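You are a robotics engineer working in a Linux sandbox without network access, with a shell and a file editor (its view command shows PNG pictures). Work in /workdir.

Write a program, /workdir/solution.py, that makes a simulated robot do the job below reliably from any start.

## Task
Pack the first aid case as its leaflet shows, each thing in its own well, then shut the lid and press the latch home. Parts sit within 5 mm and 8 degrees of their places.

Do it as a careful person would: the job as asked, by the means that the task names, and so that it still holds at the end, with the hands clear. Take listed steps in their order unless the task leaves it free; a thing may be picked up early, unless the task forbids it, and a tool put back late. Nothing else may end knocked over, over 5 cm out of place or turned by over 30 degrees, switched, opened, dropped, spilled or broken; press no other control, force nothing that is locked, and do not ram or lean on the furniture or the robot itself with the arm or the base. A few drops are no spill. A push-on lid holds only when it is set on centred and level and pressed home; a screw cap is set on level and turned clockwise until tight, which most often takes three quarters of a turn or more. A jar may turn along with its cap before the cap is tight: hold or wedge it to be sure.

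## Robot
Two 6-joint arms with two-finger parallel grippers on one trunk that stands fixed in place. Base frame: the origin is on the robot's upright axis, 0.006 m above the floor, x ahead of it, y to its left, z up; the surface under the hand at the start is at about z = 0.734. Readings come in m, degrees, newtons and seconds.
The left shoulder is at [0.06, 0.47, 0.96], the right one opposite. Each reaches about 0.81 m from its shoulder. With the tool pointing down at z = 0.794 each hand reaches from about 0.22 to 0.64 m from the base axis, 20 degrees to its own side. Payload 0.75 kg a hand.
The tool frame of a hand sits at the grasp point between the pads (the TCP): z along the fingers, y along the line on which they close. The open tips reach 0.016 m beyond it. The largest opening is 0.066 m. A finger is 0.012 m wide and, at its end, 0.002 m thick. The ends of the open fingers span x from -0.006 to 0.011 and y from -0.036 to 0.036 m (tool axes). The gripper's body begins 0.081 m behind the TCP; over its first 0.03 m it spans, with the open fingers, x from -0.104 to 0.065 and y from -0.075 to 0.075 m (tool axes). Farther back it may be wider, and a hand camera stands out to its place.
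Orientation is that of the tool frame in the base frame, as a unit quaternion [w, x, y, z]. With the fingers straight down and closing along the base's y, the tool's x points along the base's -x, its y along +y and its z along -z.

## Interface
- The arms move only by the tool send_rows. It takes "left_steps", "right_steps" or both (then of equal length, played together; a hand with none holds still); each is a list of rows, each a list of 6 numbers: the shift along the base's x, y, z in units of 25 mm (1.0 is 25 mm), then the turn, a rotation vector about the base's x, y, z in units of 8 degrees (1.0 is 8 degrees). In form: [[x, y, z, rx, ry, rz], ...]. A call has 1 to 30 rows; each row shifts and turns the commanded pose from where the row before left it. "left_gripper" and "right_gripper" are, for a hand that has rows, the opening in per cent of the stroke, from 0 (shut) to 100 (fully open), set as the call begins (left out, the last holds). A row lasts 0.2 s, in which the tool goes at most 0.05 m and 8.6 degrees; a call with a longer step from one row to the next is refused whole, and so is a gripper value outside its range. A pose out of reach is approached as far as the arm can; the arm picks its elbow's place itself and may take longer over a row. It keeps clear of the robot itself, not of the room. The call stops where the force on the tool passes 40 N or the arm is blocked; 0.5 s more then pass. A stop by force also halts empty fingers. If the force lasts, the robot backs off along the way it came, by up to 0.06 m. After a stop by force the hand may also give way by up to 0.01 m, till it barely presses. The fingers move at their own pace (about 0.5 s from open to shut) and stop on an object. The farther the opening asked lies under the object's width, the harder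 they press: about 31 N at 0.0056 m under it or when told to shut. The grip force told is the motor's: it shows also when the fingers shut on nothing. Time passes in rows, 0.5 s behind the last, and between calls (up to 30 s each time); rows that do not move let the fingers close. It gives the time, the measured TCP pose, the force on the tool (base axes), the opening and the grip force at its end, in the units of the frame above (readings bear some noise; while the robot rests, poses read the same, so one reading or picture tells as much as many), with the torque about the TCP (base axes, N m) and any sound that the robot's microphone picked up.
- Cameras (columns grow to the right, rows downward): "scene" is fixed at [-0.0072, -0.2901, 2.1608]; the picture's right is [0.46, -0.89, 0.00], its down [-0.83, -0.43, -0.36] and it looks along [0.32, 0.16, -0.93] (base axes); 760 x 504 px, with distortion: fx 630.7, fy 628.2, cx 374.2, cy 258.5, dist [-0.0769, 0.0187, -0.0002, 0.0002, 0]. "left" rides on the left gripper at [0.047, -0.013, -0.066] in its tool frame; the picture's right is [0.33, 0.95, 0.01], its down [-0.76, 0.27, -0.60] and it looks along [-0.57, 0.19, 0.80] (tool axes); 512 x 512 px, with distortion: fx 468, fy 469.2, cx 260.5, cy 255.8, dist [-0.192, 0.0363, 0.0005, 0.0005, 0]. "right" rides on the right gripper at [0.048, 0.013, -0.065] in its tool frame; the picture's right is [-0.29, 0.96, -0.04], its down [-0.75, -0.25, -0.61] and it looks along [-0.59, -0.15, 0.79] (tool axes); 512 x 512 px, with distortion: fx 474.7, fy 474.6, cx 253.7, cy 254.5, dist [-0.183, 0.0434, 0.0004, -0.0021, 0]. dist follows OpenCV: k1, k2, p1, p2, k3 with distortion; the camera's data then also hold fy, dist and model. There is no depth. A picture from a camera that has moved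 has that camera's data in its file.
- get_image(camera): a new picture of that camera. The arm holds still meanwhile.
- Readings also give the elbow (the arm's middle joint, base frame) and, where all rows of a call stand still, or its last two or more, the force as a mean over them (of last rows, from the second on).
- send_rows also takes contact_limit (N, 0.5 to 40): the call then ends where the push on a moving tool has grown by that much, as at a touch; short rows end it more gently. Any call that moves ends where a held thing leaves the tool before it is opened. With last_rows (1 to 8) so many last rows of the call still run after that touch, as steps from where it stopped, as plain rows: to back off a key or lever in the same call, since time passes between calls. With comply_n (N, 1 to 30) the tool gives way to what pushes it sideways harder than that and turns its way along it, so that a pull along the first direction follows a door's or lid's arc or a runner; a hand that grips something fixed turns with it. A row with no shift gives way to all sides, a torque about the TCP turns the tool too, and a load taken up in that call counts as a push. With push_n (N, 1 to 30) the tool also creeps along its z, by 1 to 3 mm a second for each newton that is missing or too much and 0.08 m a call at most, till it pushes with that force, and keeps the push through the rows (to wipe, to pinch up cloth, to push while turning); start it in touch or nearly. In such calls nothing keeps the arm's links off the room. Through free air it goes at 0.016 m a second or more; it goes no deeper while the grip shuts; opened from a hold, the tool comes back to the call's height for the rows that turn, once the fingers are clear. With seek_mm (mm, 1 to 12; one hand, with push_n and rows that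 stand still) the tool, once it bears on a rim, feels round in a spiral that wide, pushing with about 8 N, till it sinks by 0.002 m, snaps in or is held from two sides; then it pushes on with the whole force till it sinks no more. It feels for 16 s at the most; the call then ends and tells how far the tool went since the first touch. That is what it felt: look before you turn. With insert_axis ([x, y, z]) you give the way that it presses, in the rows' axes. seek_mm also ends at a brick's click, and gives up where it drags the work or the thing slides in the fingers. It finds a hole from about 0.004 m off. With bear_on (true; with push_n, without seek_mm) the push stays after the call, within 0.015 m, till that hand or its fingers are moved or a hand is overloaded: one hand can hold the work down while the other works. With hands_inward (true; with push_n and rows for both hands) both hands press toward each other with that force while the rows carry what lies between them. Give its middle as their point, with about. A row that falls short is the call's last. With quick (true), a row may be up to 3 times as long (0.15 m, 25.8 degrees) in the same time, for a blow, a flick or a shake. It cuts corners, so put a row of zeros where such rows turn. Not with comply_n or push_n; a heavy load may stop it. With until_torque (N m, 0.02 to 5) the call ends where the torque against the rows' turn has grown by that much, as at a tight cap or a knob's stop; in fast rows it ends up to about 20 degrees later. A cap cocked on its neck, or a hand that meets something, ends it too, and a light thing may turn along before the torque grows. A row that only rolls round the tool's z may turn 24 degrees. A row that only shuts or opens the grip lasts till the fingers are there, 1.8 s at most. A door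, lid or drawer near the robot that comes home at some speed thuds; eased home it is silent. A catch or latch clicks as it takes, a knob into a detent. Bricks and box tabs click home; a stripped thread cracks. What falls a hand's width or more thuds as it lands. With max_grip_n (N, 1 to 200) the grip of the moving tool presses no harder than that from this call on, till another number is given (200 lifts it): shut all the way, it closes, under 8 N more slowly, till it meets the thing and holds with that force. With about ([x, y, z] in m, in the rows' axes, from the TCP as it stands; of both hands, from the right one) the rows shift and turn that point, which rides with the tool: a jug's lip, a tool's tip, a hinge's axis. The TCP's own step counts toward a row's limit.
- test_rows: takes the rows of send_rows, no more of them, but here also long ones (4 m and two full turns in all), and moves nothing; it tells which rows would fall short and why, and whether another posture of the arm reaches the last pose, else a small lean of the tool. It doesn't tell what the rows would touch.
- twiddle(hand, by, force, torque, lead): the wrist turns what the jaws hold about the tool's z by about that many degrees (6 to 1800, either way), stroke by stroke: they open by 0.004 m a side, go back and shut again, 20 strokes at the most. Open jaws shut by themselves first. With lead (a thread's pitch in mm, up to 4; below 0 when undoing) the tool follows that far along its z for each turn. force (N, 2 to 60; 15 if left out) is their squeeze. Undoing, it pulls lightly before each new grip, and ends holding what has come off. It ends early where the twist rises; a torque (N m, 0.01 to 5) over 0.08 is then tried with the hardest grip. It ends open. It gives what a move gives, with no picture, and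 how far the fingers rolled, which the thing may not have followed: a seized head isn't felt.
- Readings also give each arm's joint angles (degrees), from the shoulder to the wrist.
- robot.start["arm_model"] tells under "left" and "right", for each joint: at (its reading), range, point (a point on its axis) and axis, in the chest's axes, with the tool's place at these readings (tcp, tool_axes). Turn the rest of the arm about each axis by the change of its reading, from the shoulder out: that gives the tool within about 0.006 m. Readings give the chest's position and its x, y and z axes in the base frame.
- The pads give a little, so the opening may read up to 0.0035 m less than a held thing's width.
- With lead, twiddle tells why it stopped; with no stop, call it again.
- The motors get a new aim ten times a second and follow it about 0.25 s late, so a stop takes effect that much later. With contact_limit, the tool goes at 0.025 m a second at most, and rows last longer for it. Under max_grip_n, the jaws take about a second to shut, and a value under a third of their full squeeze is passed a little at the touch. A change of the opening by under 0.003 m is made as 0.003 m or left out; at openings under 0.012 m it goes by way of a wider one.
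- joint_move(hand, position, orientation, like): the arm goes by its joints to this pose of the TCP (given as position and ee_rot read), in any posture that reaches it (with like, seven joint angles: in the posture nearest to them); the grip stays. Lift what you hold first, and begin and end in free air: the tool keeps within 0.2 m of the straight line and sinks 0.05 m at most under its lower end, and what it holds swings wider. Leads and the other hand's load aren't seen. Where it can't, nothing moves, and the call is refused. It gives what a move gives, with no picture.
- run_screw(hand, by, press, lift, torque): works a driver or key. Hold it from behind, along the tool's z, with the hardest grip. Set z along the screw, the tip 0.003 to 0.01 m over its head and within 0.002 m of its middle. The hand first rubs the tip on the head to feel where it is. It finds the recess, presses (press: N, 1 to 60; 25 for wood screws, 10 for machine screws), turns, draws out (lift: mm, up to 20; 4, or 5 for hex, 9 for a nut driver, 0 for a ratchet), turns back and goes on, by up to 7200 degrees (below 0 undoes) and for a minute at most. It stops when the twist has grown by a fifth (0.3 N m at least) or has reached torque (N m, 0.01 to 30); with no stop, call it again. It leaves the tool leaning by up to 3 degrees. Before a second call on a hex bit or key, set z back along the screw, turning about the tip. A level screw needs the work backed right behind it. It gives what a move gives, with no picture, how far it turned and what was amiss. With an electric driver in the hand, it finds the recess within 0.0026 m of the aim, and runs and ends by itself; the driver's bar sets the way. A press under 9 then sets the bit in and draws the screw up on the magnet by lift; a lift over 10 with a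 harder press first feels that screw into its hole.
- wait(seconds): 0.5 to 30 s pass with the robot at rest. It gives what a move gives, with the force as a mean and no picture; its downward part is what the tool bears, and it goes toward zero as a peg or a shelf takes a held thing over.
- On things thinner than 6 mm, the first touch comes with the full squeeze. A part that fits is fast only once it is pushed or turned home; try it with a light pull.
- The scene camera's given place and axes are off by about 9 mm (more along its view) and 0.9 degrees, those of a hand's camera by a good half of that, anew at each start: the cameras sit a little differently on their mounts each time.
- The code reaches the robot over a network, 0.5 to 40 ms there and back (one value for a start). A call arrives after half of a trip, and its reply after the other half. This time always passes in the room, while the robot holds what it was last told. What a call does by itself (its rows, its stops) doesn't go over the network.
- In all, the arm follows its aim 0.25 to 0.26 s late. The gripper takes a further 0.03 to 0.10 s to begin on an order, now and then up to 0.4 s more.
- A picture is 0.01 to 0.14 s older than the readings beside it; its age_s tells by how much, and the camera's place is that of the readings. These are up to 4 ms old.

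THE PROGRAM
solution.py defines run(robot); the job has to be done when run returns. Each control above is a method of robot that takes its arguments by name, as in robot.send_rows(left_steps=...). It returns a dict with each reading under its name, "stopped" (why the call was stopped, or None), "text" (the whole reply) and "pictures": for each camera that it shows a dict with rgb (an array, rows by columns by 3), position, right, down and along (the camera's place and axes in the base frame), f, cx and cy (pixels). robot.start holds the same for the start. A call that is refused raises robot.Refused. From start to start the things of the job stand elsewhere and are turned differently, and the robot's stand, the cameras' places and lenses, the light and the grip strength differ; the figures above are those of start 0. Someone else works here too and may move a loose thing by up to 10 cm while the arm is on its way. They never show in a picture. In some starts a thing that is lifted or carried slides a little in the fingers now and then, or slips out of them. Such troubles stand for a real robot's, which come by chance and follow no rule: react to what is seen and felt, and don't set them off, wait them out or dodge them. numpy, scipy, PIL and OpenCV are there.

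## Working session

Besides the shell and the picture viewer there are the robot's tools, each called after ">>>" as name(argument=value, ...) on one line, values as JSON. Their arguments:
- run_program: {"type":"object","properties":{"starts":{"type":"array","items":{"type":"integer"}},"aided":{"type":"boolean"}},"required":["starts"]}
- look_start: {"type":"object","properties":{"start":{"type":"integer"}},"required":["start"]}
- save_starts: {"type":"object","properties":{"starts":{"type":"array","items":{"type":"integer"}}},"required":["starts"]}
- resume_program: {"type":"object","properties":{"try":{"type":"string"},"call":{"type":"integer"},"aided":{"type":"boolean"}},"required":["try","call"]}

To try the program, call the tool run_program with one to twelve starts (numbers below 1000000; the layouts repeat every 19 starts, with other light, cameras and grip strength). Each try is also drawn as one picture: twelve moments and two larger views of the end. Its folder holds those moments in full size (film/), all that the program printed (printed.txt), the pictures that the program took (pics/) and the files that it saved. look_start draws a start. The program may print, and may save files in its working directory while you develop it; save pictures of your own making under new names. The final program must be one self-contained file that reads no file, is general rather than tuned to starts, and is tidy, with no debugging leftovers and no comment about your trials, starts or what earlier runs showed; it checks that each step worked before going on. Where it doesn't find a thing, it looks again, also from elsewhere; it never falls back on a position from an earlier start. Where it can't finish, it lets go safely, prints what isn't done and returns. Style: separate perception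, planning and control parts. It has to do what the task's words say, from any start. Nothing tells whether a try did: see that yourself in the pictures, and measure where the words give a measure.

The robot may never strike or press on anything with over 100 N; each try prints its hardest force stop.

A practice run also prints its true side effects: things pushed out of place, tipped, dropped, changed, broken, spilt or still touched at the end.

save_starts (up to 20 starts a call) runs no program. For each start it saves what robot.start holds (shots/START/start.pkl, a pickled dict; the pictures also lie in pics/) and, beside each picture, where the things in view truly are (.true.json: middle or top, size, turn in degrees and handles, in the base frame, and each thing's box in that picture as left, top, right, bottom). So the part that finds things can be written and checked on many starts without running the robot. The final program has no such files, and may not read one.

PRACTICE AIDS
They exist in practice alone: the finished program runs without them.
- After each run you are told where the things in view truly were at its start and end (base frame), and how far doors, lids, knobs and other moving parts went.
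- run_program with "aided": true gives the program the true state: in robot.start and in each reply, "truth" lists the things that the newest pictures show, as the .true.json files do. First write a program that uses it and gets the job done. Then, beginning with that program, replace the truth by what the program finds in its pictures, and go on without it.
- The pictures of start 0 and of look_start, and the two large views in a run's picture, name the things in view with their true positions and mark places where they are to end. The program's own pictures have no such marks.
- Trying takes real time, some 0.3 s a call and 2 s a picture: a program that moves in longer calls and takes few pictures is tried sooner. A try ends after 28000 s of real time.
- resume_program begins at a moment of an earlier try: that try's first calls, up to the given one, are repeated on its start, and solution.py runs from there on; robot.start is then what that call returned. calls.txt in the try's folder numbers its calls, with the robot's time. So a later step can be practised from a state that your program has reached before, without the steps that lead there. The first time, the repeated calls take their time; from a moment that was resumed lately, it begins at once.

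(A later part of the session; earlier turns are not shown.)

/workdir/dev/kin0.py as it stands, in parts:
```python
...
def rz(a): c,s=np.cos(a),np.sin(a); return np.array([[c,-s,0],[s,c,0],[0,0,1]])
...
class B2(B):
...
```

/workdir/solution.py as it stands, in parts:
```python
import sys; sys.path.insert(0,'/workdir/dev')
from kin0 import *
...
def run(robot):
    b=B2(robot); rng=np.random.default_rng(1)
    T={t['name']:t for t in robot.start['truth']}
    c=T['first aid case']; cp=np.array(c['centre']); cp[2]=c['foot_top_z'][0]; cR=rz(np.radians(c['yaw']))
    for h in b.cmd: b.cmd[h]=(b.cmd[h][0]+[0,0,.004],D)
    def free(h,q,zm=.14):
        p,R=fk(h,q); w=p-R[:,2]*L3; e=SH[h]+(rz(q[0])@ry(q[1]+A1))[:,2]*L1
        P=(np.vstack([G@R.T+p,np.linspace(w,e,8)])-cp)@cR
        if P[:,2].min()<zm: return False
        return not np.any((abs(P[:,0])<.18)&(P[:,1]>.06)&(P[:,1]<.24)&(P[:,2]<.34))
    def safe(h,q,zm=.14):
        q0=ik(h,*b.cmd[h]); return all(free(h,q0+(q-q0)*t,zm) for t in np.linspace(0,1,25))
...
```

View /workdir/tmp/v.png

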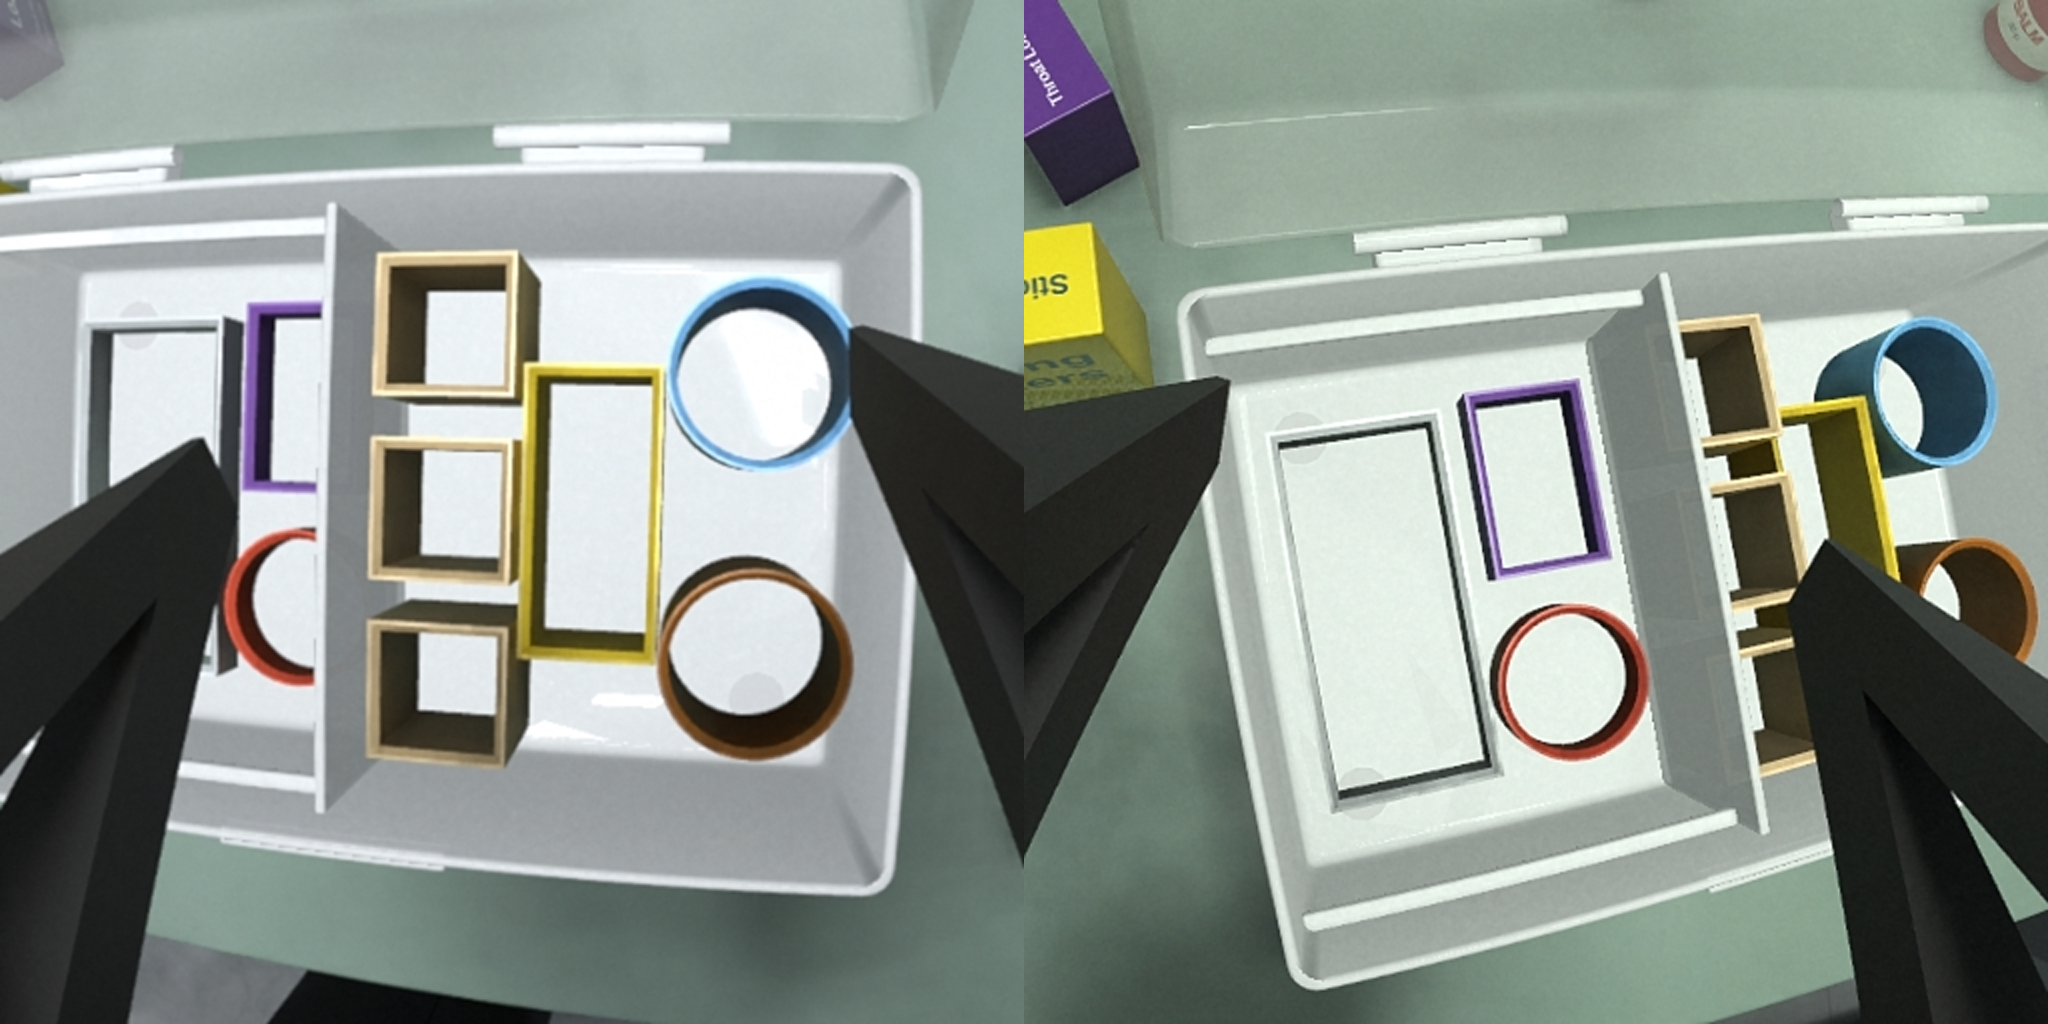

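```bash
cd /workdir; mkdir -p src; cat > src/00_geometry.py <<'E'
"""Packs the first aid case as its leaflet shows, shuts the lid and presses the latch home.

The file has five parts: geometry, models of the robot and the things, perception, planning and
control. Lengths are in metres and angles in radians, except in the models' tables (millimetres).
"""
import itertools
from dataclasses import dataclass, field

import cv2
import numpy as np
from scipy.spatial.transform import Rotation

# ==================================================================================================
# Geometry
# ==================================================================================================

MM = 0.001
DEG = np.pi / 180
X, Y, Z = np.eye(3)


def unit(v):
    return v / np.maximum(np.linalg.norm(v, axis=-1, keepdims=True), 1e-12)


def wrap(angle, period=2 * np.pi):
    return (angle + period / 2) % period - period / 2


def shift(x=0.0, y=0.0, z=0.0):
    """Translation as 4 x 4 matrices; like all helpers here it works on batches too."""
    v = np.stack(np.broadcast_arrays(x, y, z), -1)
    pose = np.zeros(v.shape[:-1] + (4, 4)) + np.eye(4)
    pose[..., :3, 3] = v
    return pose


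def turn(axis, angle):
    """Rotation about coordinate axis number `axis`."""
    i, j = (axis + 1) % 3, (axis + 2) % 3
    pose = np.zeros(np.shape(angle) + (4, 4)) + np.eye(4)
    pose[..., i, i] = pose[..., j, j] = np.cos(angle)
    pose[..., j, i] = np.sin(angle)
    pose[..., i, j] = -pose[..., j, i]
    return pose


def inverse(pose):
    result = np.zeros_like(pose) + np.eye(4)
    result[..., :3, :3] = np.swapaxes(pose[..., :3, :3], -1, -2)
    result[..., :3, 3:] = -result[..., :3, :3] @ pose[..., :3, 3:]
    return result


def to_pose(step):
    """Pose from six numbers: a translation and a rotation vector."""
    step = np.asarray(step, float)
    pose = shift(*np.moveaxis(step[..., :3], -1, 0))
    rotation = Rotation.from_rotvec(step[..., 3:].reshape(-1, 3).copy()).as_matrix()
    pose[..., :3, :3] = rotation.reshape(step.shape[:-1] + (3, 3))
    return pose


def to_step(pose):
    vector = Rotation.from_matrix(pose[..., :3, :3].reshape(-1, 3, 3).copy()).as_rotvec()
    return np.concatenate([pose[..., :3, 3], vector.reshape(pose.shape[:-2] + (3,))], -1)


def carry(pose, points):
    """Points (n, 3) taken through one pose or a batch of poses."""
    return points @ np.swapaxes(pose[..., :3, :3], -1, -2) + pose[..., None, :3, 3]


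def scaled(pose, factor):
    result = pose.copy()
    result[..., :3, 3] *= np.asarray(factor)[..., None]
    return result


def heading(vector):
    return np.arctan2(vector[..., 1], vector[..., 0])


E
cat > src/10_shape.py <<'E'
# ==================================================================================================
# Models
# ==================================================================================================


class Shape:
    """A coloured solid made of upright boxes and of profiles turned about upright axes."""

    def __init__(self, spacing=3.0):
        self.spacing = spacing
        self.boxes = np.zeros((0, 9))  # low corner, high corner, colour
        self.bands = np.zeros((0, 9))  # axis x, y, then r0, z0, r1, z1, colour
        self.edges = np.zeros((0, 6))  # point, tangent

    def line(self, a, b):
        a, b = np.array(a, float), np.array(b, float)
        count = int(np.linalg.norm(b - a) / self.spacing)
        points = a + (b - a) * (np.arange(count)[:, None] + 0.5) / max(count, 1)
        self.edges = np.vstack([self.edges, np.c_[points * MM, np.tile(unit(b - a), (count, 1))]])

    def outline(self, xs, ys, z, cut=0.0):
        for k in (0, 1):
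            self.line((xs[0] + cut, ys[k], z), (xs[1] - cut, ys[k], z))
            self.line((xs[k], ys[0] + cut, z), (xs[k], ys[1] - cut, z))

    def circle(self, x, y, r, z):
        a = np.linspace(0, 2 * np.pi, int(2 * np.pi * r / self.spacing), endpoint=False)
        points = np.c_[x + r * np.cos(a), y + r * np.sin(a), z + 0 * a] * MM
        self.edges = np.vstack([self.edges, np.c_[points, -np.sin(a), np.cos(a), 0 * a]])

    def box(self, xs, ys, zs, colour, edges=True):
        corners = np.array([xs, ys, zs]).T.ravel() * MM
        self.boxes = np.vstack([self.boxes, np.r_[corners, colour]])
        if edges:
            for z in zs:
                self.outline(xs, ys, z)
            for x, y in itertools.product(xs, ys):
                self.line((x, y, zs[0]), (x, y, zs[1]))
        return self

    def walls(self, xs, ys, zs, wall, colour):
        self.box((xs[0], xs[0] + wall), ys, zs, colour, False)
        self.box((xs[1] - wall, xs[1]), ys, zs, colour, False)
        self.box(xs, (ys[0], ys[0] + wall), zs, colour, False)
        self.box(xs, (ys[1] - wall, ys[1]), zs, colour, False)

    def lathe(self, profile, x=0.0, y=0.0):
        """Profile rows: radius, height, colour of the band that ends there, is it a sharp edge."""
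        for (r0, z0, *_), (r1, z1, colour, _) in zip(profile, profile[1:]):
            band = np.r_[np.array([x, y, r0, z0, r1, z1]) * MM, colour]
            self.bands = np.vstack([self.bands, band])
        for r, z, _, sharp in profile:
            if sharp:
                self.circle(x, y, r, z)
        return self

    def edges_from(self, eye):
        """The sharp edges and the outlines of the round parts, as seen from `eye`."""
        found = [self.edges]
        for x, y, r0, z0, r1, z1 in self.bands[:, :6]:
            count = int(round(np.hypot(r1 - r0, z1 - z0) / (self.spacing * MM)))
            if z1 - z0 < MM or count == 0:
                continue
            slope = (r1 - r0) / (z1 - z0)
            cosine = (r0 + slope * (eye[2] - z0)) / max(np.hypot(eye[0] - x, eye[1] - y), 1e-9)
            if abs(cosine) >= 1:
                continue
            for a in heading(eye - [x, y, 0]) + np.array([-1, 1]) * np.arccos(cosine):
                ends = np.array([[x + r * np.cos(a), y + r * np.sin(a), z]
                                 for r, z in ((r0, z0), (r1, z1))])
                points = ends[0] + (ends[1] - ends[0]) * (np.arange(count)[:, None] + 0.5) / count
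                found.append(np.c_[points, np.tile(unit(ends[1] - ends[0]), (count, 1))])
        return np.vstack(found)

    def cast(self, eye, rays):
        """First hit of each ray: its parameter (inf for a miss), the normal and the colour."""
        depth, normal, colour = np.full(len(rays), np.inf), np.zeros_like(rays), np.zeros_like(rays)
        for table, hits in ((self.boxes, self._cast_boxes), (self.bands, self._cast_bands)):
            if len(table) and len(rays):
                t, n, c = hits(eye, rays)
                first = t < depth
                depth[first], normal[first], colour[first] = t[first], n[first], c[first]
        return depth, normal, colour

    def _cast_boxes(self, eye, rays):
        slowness = 1 / np.where(np.abs(rays) < 1e-9, 1e-9, rays).T[:, :, None]
        low = (self.boxes[:, :3] - eye).T[:, None, :] * slowness
        high = (self.boxes[:, 3:6] - eye).T[:, None, :] * slowness
        entry = np.minimum(low, high)
        t = entry.max(0)
        t[(t > np.maximum(low, high).min(0)) | (t < 0)] = np.inf
        every, first = np.arange(len(rays)), t.argmin(1)
        normal = -np.sign(rays) * np.eye(3)[entry[:, every, first].argmax(0)]
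        return t[every, first], normal, self.boxes[first, 6:]

    def _cast_bands(self, eye, rays):
        x, y, r0, z0, r1, z1 = self.bands[:, :6].T
        dx, dy, dz = rays.T[:, :, None]
        ex, ey, ez = eye[0] - x, eye[1] - y, eye[2] - z0
        rise, flare = z1 - z0, r1 - r0
        reach = r0 * rise + flare * ez
        a = rise ** 2 * (dx * dx + dy * dy) - (flare * dz) ** 2
        b = rise ** 2 * (ex * dx + ey * dy) - reach * flare * dz
        c = rise ** 2 * (ex * ex + ey * ey) - reach ** 2
        a = np.where(np.abs(a) < 1e-18, 1e-18, a)
        square = np.where(rise == 0, 0, b * b - a * c)
        root = np.sqrt(np.maximum(square, 0))
        best = np.full(a.shape, np.inf)
        for t in ((-b - root) / a, (-b + root) / a):
            radius = np.sqrt((ex + t * dx) ** 2 + (ey + t * dy) ** 2)
            part = np.where(rise == 0, (radius - r0) / np.where(flare == 0, 1, flare),
                            (ez + t * dz) / np.where(rise == 0, 1, rise))
            best = np.where((square >= 0) & (t > 0) & (t < best) & (part >= 0) & (part <= 1), t, best)
        first = best.argmin(1)
        t = best[np.arange(len(rays)), first]
        hit = eye + np.minimum(t, 9)[:, None] * rays
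        outward = unit(hit[:, :2] - self.bands[first, :2])
        return t, unit(np.c_[outward * rise[first, None], -flare[first]]), self.bands[first, 6:]


E
cat > tmp/a.py <<'E'
import sys; sys.path.insert(0,'dev')
from kin0 import *
from scipy.optimize import least_squares
st,log=pickle.load(open(f'runs/005_start9/log.pkl','rb'))
G=dict(B1=[20,47,19,19,50],B2=[20,0,19,19,50],B3=[20,-47,19,19,50],Ye=[58,0,19,41,35],Bl=[103,40,0,0,45],Br=[103,-40,0,0,45],Pu=[-35,35,19,30,15],Re=[-35,-35,0,0,15],Wh=[-90,0,27,58,12],Dv=[-5,0,0,85,85])
A=[('C',1,1,922,163),('C',1,-1,890,897),('Dv',0,1,331,203),('Dv',0,-1,320,811),('B1',-1,1,376,253),('B1',1,1,521,251),('B1',1,-1,520,394),('B1',-1,-1,373,395),('B2',-1,1,370,437),('B2',1,1,517,438),('B2',1,-1,512,583),('B2',-1,-1,367,579),('B3',-1,1,367,619),('B3',1,1,511,623),('B3',1,-1,503,767),('B3',-1,-1,366,757),('Ye',-1,1,526,364),('Ye',1,1,665,365),('Ye',1,-1,656,663),('Ye',-1,-1,518,659),('Bl',0,0,765,373),('Br',0,0,756,665),('Pu',-1,1,248,303),('Pu',-1,-1,243,490),('Wh',-1,1,84,320),('Wh',1,1,224,316),('Wh',1,-1,218,673)]
Bb=[('C',-1,1,151,290),('C',-1,-1,270,995),('Dv',0,1,640,273),('Dv',0,-1,740,833),('B1',1,1,737,314),('B1',1,-1,758,436),('B2',1,1,766,472),('Ye',1,1,843,395),('Bl',0,0,912,392),('Pu',-1,1,441,392),('Pu',1,1,555,378),('Pu',1,-1,587,559),('Pu',-1,-1,473,579),('Re',0,0,549,681),('Wh',-1,1,243,433),('Wh',1,1,416,410),('Wh',1,-1,479,772),('Wh',-1,-1,309,812)]
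Tc=np.array([.383,-.036,.7425]); Rc=rz(np.radians(-84)); s=.9576
x0=np.r_[np.zeros(12),np.ravel(list(G.values()))]
def f(x):
    g=dict(zip(G,x[12:].reshape(-1,5))); g['C']=[0,0,133,88,95.6]; r=[]
    for k,(i,O) in enumerate(((120,A),(24,Bb))):
        c=log[i]['pic']; P=np.array([[g[n][0]+a*g[n][2],g[n][1]+b*g[n][3],g[n][4]] for n,a,b,_,_ in O])*s*1e-3@Rc.T+Tc
        C=(P-c['position']-x[6*k:6*k+3]*1e-3)@np.array([c['right'],c['down'],c['along']]).T@Rot.from_rotvec(np.radians(x[6*k+3:6*k+6])).as_matrix()
        uv=cv2.projectPoints(C,np.zeros(3),np.zeros(3),np.array([[c['f'],0,c['cx']],[0,c['fy'],c['cy']],[0,0,1]]),c['dist'])[0][:,0]
        r+=list((uv-(np.array([o[3:] for o in O])-.5)/2).ravel())
    r+=list((g['B1']-g['B2'])[[0,2,3,4]]*3)+list((g['B1']*[1,-1,1,1,1]-g['B3'])*3)+list((g['Bl']*[1,-1,1,1,1]-g['Br'])*3)+[g['B1'][2]-g['B1'][3],g['B2'][1]*3,g['Ye'][1]*3,g['Wh'][1]*3,g['Dv'][1]*3,g['Re'][4]-g['Pu'][4]]
    return np.r_[r,(x-x0)*.01]
o=least_squares(f,x0); np.set_printoptions(suppress=True); print(o.fun[:90].std(),o.x[:12].round(1))
for k,v in zip(G,o.x[12:].reshape(-1,5)): print(k,v.round(1))
for i,pts in((120,[(600,500),(600,210),(405,330),(450,256),(595,370),(535,500),(760,295),(672,370),(760,740),(848,660),(250,400),(262,400),(230,600),(250,600),(100,400),(600,168),(990,250),(600,60),(100,700)]),(24,[(30,250),(90,360),(60,60),(60,150)])):
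    print([log[i]['pic']['rgb'][v//2,u//2].tolist() for u,v in pts])
E
python3 tmp/a.py
```

```text
0.601142662613681 [-7.5  7.3 11.7  1.8 -0.3 -1.8  2.  -2.9 16.2 -0.6  0.3 -0.9]
B1 [14.2 50.4 20.1 19.5 70.7]
B2 [14.2  0.1 20.2 19.4 70.7]
B3 [ 14.1 -50.2  19.9  19.7  70.7]
Ye [54.1  0.1 18.9 40.6 62.4]
Bl [99.6 38.9 -0.  -0.  64.2]
Br [ 99.7 -38.9  -0.   -0.   64.2]
Pu [-37.6  31.9  18.6  29.4  44.8]
Re [-38.1 -33.   -0.    0.   44.8]
Wh [-91.    0.1  26.3  57.1  43.8]
Dv [ -8.2   0.3   0.   75.7 101.1]
[[232, 238, 241], [161, 167, 168], [60, 53, 37], [213, 194, 150], [216, 195, 63], [94, 82, 16], [34, 48, 64], [110, 164, 207], [36, 22, 9], [83, 55, 27], [130, 91, 175], [37, 29, 54], [200, 79, 57], [56, 39, 36], [72, 78, 77], [240, 245, 247], [159, 181, 173], [169, 183, 178], [17, 18, 18]]
[[235, 224, 40], [111, 121, 69], [102, 65, 140], [44, 38, 56]]
```

```bash
cd /workdir; sed -i "s/^A=\[/A=[('B1f',-1,1,428,290),('Yef',-1,1,550,384),('Yef',-1,-1,545,631),/; s/g\['C'\]=\[0,0,133,88,95.6\]; r=\[\]/g['C']=[0,0,133,88,95.6]; r=[]; g['B1f']=np.r_[g['B1'][:4]-[0,0,2.5,2.5],4]; g['Yef']=np.r_[g['Ye'][:4]-[0,0,2.5,2.5],4]/" tmp/a.py; python3 tmp/a.py | head -11
cat > src/30_edges.py <<'E'
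# ==================================================================================================
# Perception
# ==================================================================================================


def chroma(rgb):
    """Red and blue against green, as logarithms: nearly the same in light and shade."""
    log = np.log(np.asarray(rgb, np.float32) + 15)
    return np.stack([log[..., 0] - log[..., 1], log[..., 2] - log[..., 1]], -1)


def tint_distance(seen, wanted):
    """How far a chroma lies from the wanted one, which shade and glare may have paled."""
    part = np.clip((seen * wanted).sum(-1) / ((wanted ** 2).sum(-1) + 1e-6), 0.5, 1.25)
    return np.linalg.norm(seen - part[..., None] * wanted, axis=-1)


class Picture:
    """A camera picture freed of its distortion."""

    def __init__(self, data):
        height, width = data["rgb"].shape[:2]
        margin = 24
        self.size = np.array([width, height]) + 2 * margin
        self.focal = float(data["f"])
        self.centre = np.array([data["cx"], data["cy"]]) + margin
        lens = np.array([[data["f"], 0, data["cx"]], [0, data.get("fy", data["f"]), data["cy"]], [0, 0, 1]])
        ideal = np.array([[self.focal, 0, self.centre[0]], [0, self.focal, self.centre[1]], [0, 0, 1]])
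        u, v = cv2.initUndistortRectifyMap(lens, np.array(data.get("dist", np.zeros(5)), float), None,
                                           ideal, tuple(self.size), cv2.CV_32FC1)
        self.raw = cv2.remap(np.ascontiguousarray(data["rgb"]), u, v, cv2.INTER_CUBIC,
                             borderMode=cv2.BORDER_REPLICATE)
        self.valid = (u > 1) & (u < width - 2) & (v > 1) & (v < height - 2)
        self.gain = np.ones(3, np.float32)
        self._smooth = None

    @property
    def rgb(self):
        if self._smooth is None:
            self._smooth = cv2.GaussianBlur(self.raw.astype(np.float32), (0, 0), 0.6)
        return self._smooth

    def project(self, points):
        return points[..., :2] / np.maximum(points[..., 2:], 1e-4) * self.focal + self.centre

    def rays(self, pixels):
        flat = (pixels - self.centre) / self.focal
        return np.concatenate([flat, np.ones_like(flat[..., :1])], -1)

    def shows(self, pixels):
        index = np.clip(np.round(pixels), 0, self.size - 1).astype(int)
        inside = np.all((pixels > 0) & (pixels < self.size - 1), -1)
        return inside & self.valid[index[..., 1], index[..., 0]]

    def colours(self, pixels):
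        return self.gain * cv2.remap(self.rgb, pixels.astype(np.float32), None, cv2.INTER_LINEAR,
                                     borderMode=cv2.BORDER_REPLICATE)


def trace(solids, rays, up):
    """Depth, shaded colour and owner of what each ray meets among (shape, pose in the camera)."""
    depth, owner = np.full(len(rays), np.inf), np.full(len(rays), -1)
    colour = np.tile(np.array(TABLE, float), (len(rays), 1))
    directions = unit(rays)
    for number, (shape, pose) in enumerate(solids):
        middle = pose[:3, :3] @ shape.middle + pose[:3, 3]
        near = np.flatnonzero(middle @ middle - (directions @ middle) ** 2 < shape.reach ** 2)
        t, normal, paint = shape.cast(inverse(pose)[:3, 3], rays[near] @ pose[:3, :3])
        first = t < depth[near]
        light = 0.45 + 0.55 * np.clip(normal[first] @ (up @ pose[:3, :3]), 0, 1)
        depth[near[first]], owner[near[first]] = t[first], number
        colour[near[first]] = paint[first] * light[:, None]
    return depth, colour, owner


class EdgeMatch:
    """The visible edges of one shape, each with the picture's edges that it might belong to.

    A step is a small motion of the shape in its own frame; `spread` is a square root of the
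    covariance that is believed for it.
    """

    CANDIDATES = 8

    def __init__(self, picture, shape, pose, others, up, spread, most):
        edges = shape.edges_from(inverse(pose)[:3, 3])
        points = carry(pose, edges[:, :3])
        keep = np.flatnonzero((points[:, 2] > 0.015) & picture.shows(picture.project(points)))
        keep = thin_out(keep, 3 * most)
        solids = [(shape, pose)] + others
        depth = trace(solids, points[keep] / points[keep, 2:], up)[0]
        keep = thin_out(keep[depth > points[keep, 2] - 1.5 * MM], most)
        self.count = len(keep)
        if self.count < 8:
            return
        local, points, tangent = edges[keep, :3], points[keep], edges[keep, 3:] @ pose[:3, :3].T
        self.index, self.pixels = keep, picture.project(points)
        along = unit(picture.project(points + 1e-4 * tangent) - self.pixels)
        self.normals = np.c_[-along[:, 1], along[:, 0]]
        self.zoom = picture.focal / points[:, 2]
        slope = np.c_[self.normals, -(self.normals * points[:, :2]).sum(1) / points[:, 2]]
        slope = self.zoom[:, None] * slope @ pose[:3, :3]
        self.jacobian = np.c_[slope, np.cross(local, slope)]
        self.doubt = np.sqrt(np.mean(np.sum((self.jacobian @ spread) ** 2, 1)))
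        self.range = int(np.clip(3.5 * self.doubt + 5, 7, 110))
        sides = [trace(solids, picture.rays(self.pixels + k * 1.2 * self.normals), up) for k in (-1, 1)]
        self._search(picture, along, sides)

    def _search(self, picture, along, sides):
        offsets = np.arange(-self.range - 2, self.range + 3)
        track = self.pixels[:, None] + offsets[:, None] * self.normals[:, None]
        strips = [picture.colours(track + k * 2.0 * along[:, None]) for k in (-1, 0, 1)]
        strip = sum(strips) / 3
        across = np.linalg.norm(strip[:, 2:] - strip[:, :-2], axis=-1)
        lengthwise = np.linalg.norm(strips[2] - strips[0], axis=-1)[:, 2:-2] / 2
        before, peak, after = across[:, :-2], across[:, 1:-1], across[:, 2:]
        seen = strip[:, :-4], strip[:, 4:]
        contrast = peak / (3 + 0.02 * (seen[0] + seen[1]).mean(-1))
        quality = (peak > before) * (peak >= after) * picture.shows(track[:, 2:-2])
        quality = quality * contrast ** 2 / (contrast ** 2 + 1) * peak ** 2 / (peak ** 2 + 6 * lengthwise ** 2 + 1)
        for colour, (_, wanted, owner) in zip(seen, sides):
            tint = chroma(wanted)[:, None]
            miss = tint_distance(chroma(colour), tint) / (0.11 + 0.22 * np.linalg.norm(tint, axis=-1))
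            floor = np.where(owner == 0, 0.15, 0.6)[:, None]
            quality = quality * (floor + (1 - floor) * np.exp(-0.5 * miss ** 2))
        step = np.log((sides[1][1] + 15) / (sides[0][1] + 15))
        agreement = (unit(np.log((seen[1] + 15) / (seen[0] + 15))) * unit(step)[:, None]).sum(-1)
        trust = np.clip(np.linalg.norm(step, axis=-1), 0, np.where((sides[0][2] == 0) & (sides[1][2] == 0), 0.9, 0.6))
        quality = quality * (1 - trust[:, None] * np.clip(0.8 - agreement, 0, 1))
        place = offsets[2:-2] + np.clip(0.5 * (after - before) / (2 * peak - before - after + 1e-6), -0.5, 0.5)
        best = np.argsort(-quality, 1)[:, :self.CANDIDATES]
        self.place, self.quality = np.take_along_axis(place, best, 1), np.take_along_axis(quality, best, 1)

    def _support(self, moved, width):
        return self.quality * np.exp(-0.5 * ((self.place - moved[..., None]) / width) ** 2)

    def explore(self, mean, spread, random):
        """The step that fits best, by a random search that narrows down from the belief."""
        effect, start = self.jacobian @ spread, self.jacobian @ mean
        grid = np.arange(-self.range - 3, self.range + 3.01, 0.5)
        rows = np.arange(self.count) * len(grid)
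        guesses = random.normal(size=(2500 if self.doubt > 6 else 600, 6)) * 1.2
        width, jitter = max(1.2, 0.22 * self.doubt), 0.35
        inner = np.linalg.cholesky(np.linalg.inv(effect.T @ effect / self.count / max(self.doubt / 2, 1) ** 2 + np.eye(6)))
        for _ in range(7):
            table = self._support(np.tile(grid[:, None], self.count), width).max(-1).T
            table[:, [0, -1]] = 0
            cell = np.clip(np.round((guesses @ effect.T + start - grid[0]) * 2), 0, len(grid) - 1)
            score = table.ravel()[cell.astype(int) + rows].mean(1) - 0.002 * (guesses ** 2).sum(1)
            elite = guesses[np.argsort(-score)[:25]]
            guesses = np.vstack([elite, np.repeat(elite, 16, 0) + jitter * random.normal(size=(400, 6)) @ inner.T])
            width, jitter = max(1.2, 0.68 * width), 0.72 * jitter
        return mean + spread @ elite[0]

    def refine(self, step, mean, spread):
        """Least squares from `step` on; leaves the measurement in `normal`, `pull` and `score`."""
        noise = np.hypot(0.6, 0.2 * MM * self.zoom)
        for widen in (3.0, 3.0, 2.2, 2.2, 1.6, 1.6, 1.6):
            support = self._support(self.jacobian @ step, widen * noise[:, None])
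            self.target = self.place[np.arange(self.count), support.argmax(1)]
            self.weight = support.max(1)
            weighted = self.jacobian.T * self.weight / noise ** 2 * min(1.0, 70 / self.count)
            self.normal, self.pull = weighted @ self.jacobian, weighted @ self.target
            step = mean + spread @ np.linalg.solve(spread.T @ self.normal @ spread + np.eye(6),
                                                   spread.T @ (self.pull - self.normal @ mean))
        self.score = self.weight.mean()
        return step


def thin_out(items, most):
    return items[np.linspace(0, len(items) - 1, most).astype(int)] if len(items) > most else items


def fit_pose(picture, shape, believed, spread, others, up):
    """Fits a shape to a picture. Returns the last match and the pose about which it was made."""
    random, pose = np.random.default_rng(0), believed
    for stage in range(4):
        mean = to_step(inverse(pose) @ believed)
        narrow = (1.0, 0.25, 0.0, 0.0)[stage]
        match = EdgeMatch(picture, shape, pose, others, up, spread * narrow, 250 if narrow else 600)
        if match.count < 8:
            return None, believed
        step = np.zeros(6)
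        if match.doubt > 1.0:
            step = match.explore(mean * (stage == 0), spread * narrow, random)
        step = match.refine(step, mean, spread)
        if stage < 3:
            pose = pose @ to_pose(step)
    match.step = step
    return match, pose


E
python3 - <<'E'
s=open('/workdir/src/10_shape.py').read()
s=s.replace('''    def edges_from(self, eye):''','''    def finish(self):
        x, y, r0, z0, r1, z1 = self.bands[:, :6].T
        r = np.maximum(r0, r1)
        corners = np.vstack([self.boxes[:, :3], self.boxes[:, 3:6], np.c_[x - r, y - r, z0],
                             np.c_[x + r, y + r, z1]])
        self.middle, self.half = (corners.max(0) + corners.min(0)) / 2, np.ptp(corners, axis=0) / 2
        self.reach = np.linalg.norm(self.half)
        return self

    def edges_from(self, eye):''')
open('/workdir/src/10_shape.py','w').write(s)
E
```

```text
0.7799379928037372 [ -7.9  12.2   9.3   1.9   1.2  -1.8   2.5 -12.9  14.3  -0.8  -2.5  -0.9]
B1 [13.6 52.2 20.8 20.2 58.4]
B2 [13.5  0.1 20.8 20.1 58.4]
B3 [ 13.4 -51.9  20.5  20.4  58.4]
Ye [54.8 -0.3 19.8 43.  45.6]
Bl [102.8  41.2  -0.   -0.   45.6]
Br [102.9 -41.4  -0.   -0.   45.7]
Pu [-38.9  33.1  19.   30.3  31.4]
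Re [-39.2 -33.7  -0.   -0.   31.4]
Wh [-93.9   0.1  27.2  59.3  29.4]
Dv [-8.4  0.5 -0.  76.  94.8]
```

```bash
cd /workdir; sed -i "s/g\['C'\]=\[0,0,133,88,95.6\]; r=\[\]/r=[]/; s/^G=dict(/G=dict(C=[0,0,133,84,92],/; s/g\['Re'\]\[4\]-g\['Pu'\]\[4\]\]/g['Re'][4]-g['Pu'][4],g['C'][0]*5,g['C'][1]*5,(g['C'][2]-133)*5]/" tmp/a.py; python3 tmp/a.py | head -12
```

```text
0.48363034881020717 [-8.1  1.6 -4.2  2.1 -0.7 -1.8 -0.3  1.1  0.3 -0.   0.9 -0.9]
C [  0.    0.  133.   80.9  96.4]
B1 [16.8 51.6 20.6 20.  48.2]
B2 [16.7 -0.  20.7 19.9 48.1]
B3 [ 16.6 -51.5  20.4  20.2  48.2]
Ye [57.6 -0.1 19.5 41.7 39.9]
Bl [104.1  39.6  -0.   -0.   42.9]
Br [104.2 -39.7  -0.   -0.   43. ]
Pu [-36.8  32.7  19.2  30.3  21.2]
Re [-37.4 -34.1   0.   -0.   21.2]
Wh [-91.8   0.1  27.1  58.6  20.5]
Dv [-6.5  0.  -0.  78.2 78. ]
```

```bash
cd /workdir; cat > dev/ba.py <<'E'
import sys,pickle,time,json; sys.path.insert(0,'/workdir/dev')
for f in ('00_geometry','10_shape','30_edges'): exec(open(f'/workdir/src/{f}.py').read())
np.set_printoptions(suppress=True,linewidth=200)
TABLE=(150,178,158); WHITE=(240,240,240)
def case_shape(p):
    g=type('g',(),p); s=Shape()
    s.box((-133,133),(-g.cy,g.cy),(1,4),WHITE,False)
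    s.walls((-133,133),(-g.cy,g.cy),(1,g.cz),g.cw,WHITE)
    s.outline((-133,133),(-g.cy,g.cy),g.cz,8.01); s.outline((-133+g.cw,133-g.cw),(-g.cy+g.cw,g.cy-g.cw),g.cz,6.01)
    s.box((g.d0,g.d1),(-g.cy+g.cw,g.cy-g.cw),(4,g.dz),WHITE)
    for k in(-1,1): s.box((g.l0,g.l1),sorted((k*g.ly,k*(g.cy-g.cw))),(g.lz-3,g.lz),WHITE,False); s.outline((g.l0,g.l1),sorted((k*g.ly,k*(g.cy-g.cw))),g.lz)
    def well(x,y,a,b,z,c):
        s.walls((x-a,x+a),(y-b,y+b),(4,z),g.w,c)
        s.outline((x-a,x+a),(y-b,y+b),z); s.outline((x-a,x+a),(y-b,y+b),4)
        s.outline((x-a+g.w,x+a-g.w),(y-b+g.w,y+b-g.w),4); s.outline((x-a+g.w,x+a-g.w),(y-b+g.w,y+b-g.w),z-g.ch)
        for i in(-1,1):
            for j in(-1,1): s.line((x+i*a,y+j*b,4),(x+i*a,y+j*b,z))
    def ring(x,y,r,z,c): s.lathe([(r,4,c,1),(r,z,c,1),(r-g.rw/2,z,c,0),(r-g.rw,z-g.rch,c,1),(r-g.rw,4,c,1)],x,y)
    for k in(-1,0,1): well(g.bx,k*g.by,g.ba,g.bb,g.bz,(220,194,150))
    well(g.yx,0,g.ya,g.yb,g.yz,(222,195,50)); well(g.px,g.py,g.pa,g.pb,g.pz,(134,91,175)); well(g.wx,0,g.wa,g.wb,g.wz,(205,205,205))
    ring(g.sx,g.sy,g.sr,g.sz,(112,164,205)); ring(g.sx,-g.sy,g.sr,g.sz,(165,100,40)); ring(g.rx,g.ry,g.rr,g.rz,(205,75,55))
    return s.finish()
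CASE0=dict(cy=80.9,cz=96.1,cw=2.6,d0=-7.6,d1=-5.3,dz=78.1,l0=-128.1,l1=-9.2,ly=73.1,lz=60.1,w=2.9,ch=1.1,rw=2.9,rch=1.1,bx=16.7,by=51.5,ba=20.3,bb=20.1,bz=48.2,yx=57.6,ya=19.4,yb=41.7,yz=39.9,px=-36.8,py=32.7,pa=19.2,pb=30.3,pz=21.2,wx=-91.8,wa=27.1,wb=58.6,wz=20.5,sx=104.1,sy=39.6,sr=26.3,sz=42.9,rx=-37.4,ry=-34.1,rr=25.1,rz=21.2)
SC=[1.0339,1.0125,0.9924,0.969,0.973,0.9887,0.9441,0.9869,0.939,0.9576,1.0191,0.9761,0.9829,0.9842,0.9451,0.9663,0.9483,0.971,0.9623]
def campose(c):
    T=np.eye(4); T[:3,:3]=Rotation.from_matrix(np.array([c['right'],c['down'],c['along']]).T).as_matrix(); T[:3,3]=c['position']; return T
def load(starts,name,tag):
    V=[]
    for s in starts:
        st,log=pickle.load(open(f'/workdir/runs/005_start{s}/log.pkl','rb'))
        t=[t for t in st['truth'] if t['name']==name][0]
        B=shift(t['centre'][0],t['centre'][1],t['foot_top_z'][0])@turn(2,t['yaw']*DEG)
        for i,l in enumerate(log):
            if l.get('tag')==tag:
                T=scaled(inverse(campose(l['pic']))@B,1/SC[s%19]); V.append(dict(s=s,i=i,h=l['h'],pic=Picture(l['pic']),T0=T,T=T.copy(),B=B,cam=campose(l['pic']),o=l['o']))
    return V
def spread_cam(T,t,r):
    J=np.array([to_step(inverse(T)@to_pose(np.eye(6)[k]*1e-4)@T)/1e-4 for k in range(6)]).T
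    return J*np.r_[[t]*3,[r]*3]
def draw(v,shape,z=2,others=[]):
    im=cv2.resize(v['pic'].raw[...,::-1],None,fx=z,fy=z,interpolation=cv2.INTER_CUBIC)
    m=EdgeMatch(v['pic'],shape,v['T'],others,v['T'][:3,2],np.zeros((6,6)),3000); m.refine(np.zeros(6),np.zeros(6),np.eye(6)*1e-9)
    for p,w in zip(m.pixels,m.weight): cv2.circle(im,tuple(int(x) for x in ((p+.5)*z-.5)*16),16,(0,int(255*min(1,w*2)),int(255*(1-min(1,w*2)))),-1,cv2.LINE_AA,4)
    return im
def ba(V,build,p,iters,wid):
    keys=list(p)
    for it in range(iters):
        sh=build(p); sk=[build({**p,k:p[k]+1e-5}) for k in keys]
        H=np.eye(len(keys))*.5; g=np.zeros(len(keys)); keep=[]
        for v in V:
            m=EdgeMatch(v['pic'],sh,v['T'],[],v['T'][:3,2],np.zeros((6,6)),1200); v['pic']._smooth=None
            eye=inverse(v['T'])[:3,3]; e0=sh.edges_from(eye)
            Jp=[]
            for k in sk:
                e=k.edges_from(eye); Jp.append((((e-e0)[m.index,:3]/1e-5)*m.jacobian[:,:3]).sum(1) if len(e)==len(e0) else np.zeros(m.count))
            sup=m._support(np.zeros(m.count),wid[it]); tg=m.place[np.arange(m.count),sup.argmax(1)]; w=sup.max(1); v['score']=w.mean()
            J=np.c_[m.jacobian,np.array(Jp).T]; A=(J.T*w)@J; b=(J.T*w)@tg
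            Ai=np.linalg.inv(A[:6,:6]+np.eye(6)*100); H+=A[6:,6:]-A[6:,:6]@Ai@A[:6,6:]; g+=b[6:]-A[6:,:6]@Ai@b[:6]; keep.append((Ai,A[:6,6:],b[:6]))
        d=np.linalg.solve(H,g)*1.3
        for v,(Ai,A,b) in zip(V,keep): v['T']=v['T']@to_pose(Ai@(b-A@d))
        p={k:p[k]+x for k,x in zip(keys,d)}; print(it,'%.3f %.2f'%(np.mean([v['score'] for v in V]),abs(d).max()),keys[abs(d).argmax()],end='; ')
    print('\n',{k:round(float(x),2) for k,x in p.items()}); return p
def initial(V,sh):
    t=time.time()
    for v in V:
        m,T=fit_pose(v['pic'],sh,v['T0'],spread_cam(v['T0'],.008,2.2*DEG),[],v['T0'][:3,2]); v['T']=T@to_pose(m.step); v['score']=m.score; v['N']=m.normal; v['pic']._smooth=None
    print((time.time()-t)/len(V),np.array([v['score']*100 for v in V]).astype(int))
E
cat > tmp/a.py <<'E'
exec(open('dev/ba.py').read())
V=load([9],'first aid case','case'); initial(V,case_shape(CASE0))
W=sorted(V,key=lambda v:-v['score'])[:30]
p=ba(W,case_shape,CASE0,10,[3,3,3,2.5,2,2,1.5,1.5,1.2,1.2]); json.dump(p,open('tmp/case.json','w'))
cv2.imwrite('tmp/v.png',np.hstack([draw(v,case_shape(p),1.8) for v in V if v['i'] in(120,24)]))
E
time python3 tmp/a.py
```

```text
0.154217795530955 [58 50 52 49 56 55 53 48 55 50 55 53 56 52 55 47 59 53 55 57 54 57 45 43 59 56 54 47 55 51 52 54 58 65 58 56 54 60 50 55 57 60 54 49 54 55 55 62 63 55 61 54 54 59 56 55 52 54 63 56]
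0 0.697 3.27 cz; 1 0.721 1.44 l0; 2 0.725 0.35 lz; 3 0.717 0.17 rz; 4 0.709 0.13 cz; 5 0.710 0.17 l0; 6 0.695 0.15 wz; 7 0.696 0.06 l1; 8 0.683 0.10 l1; 9 0.683 0.14 l0; 
 {'cy': 81.12, 'cz': 93.03, 'cw': 2.44, 'd0': -7.74, 'd1': -5.11, 'dz': 76.25, 'l0': -129.94, 'l1': -7.79, 'ly': 73.98, 'lz': 61.4, 'w': 3.2, 'ch': 1.41, 'rw': 2.91, 'rch': 1.96, 'bx': 16.72, 'by': 51.38, 'ba': 19.95, 'bb': 19.98, 'bz': 47.5, 'yx': 57.3, 'ya': 19.46, 'yb': 41.64, 'yz': 37.43, 'px': -36.57, 'py': 32.54, 'pa': 19.36, 'pb': 30.27, 'pz': 18.46, 'wx': -91.81, 'wa': 27.25, 'wb': 58.82, 'wz': 18.14, 'sx': 103.7, 'sy': 39.51, 'sr': 26.32, 'sz': 42.83, 'rx': -36.54, 'ry': -34.64, 'rr': 24.95, 'rz': 18.67}
real	0m24.001s
user	0m45.794s
sys	0m0.507s
```

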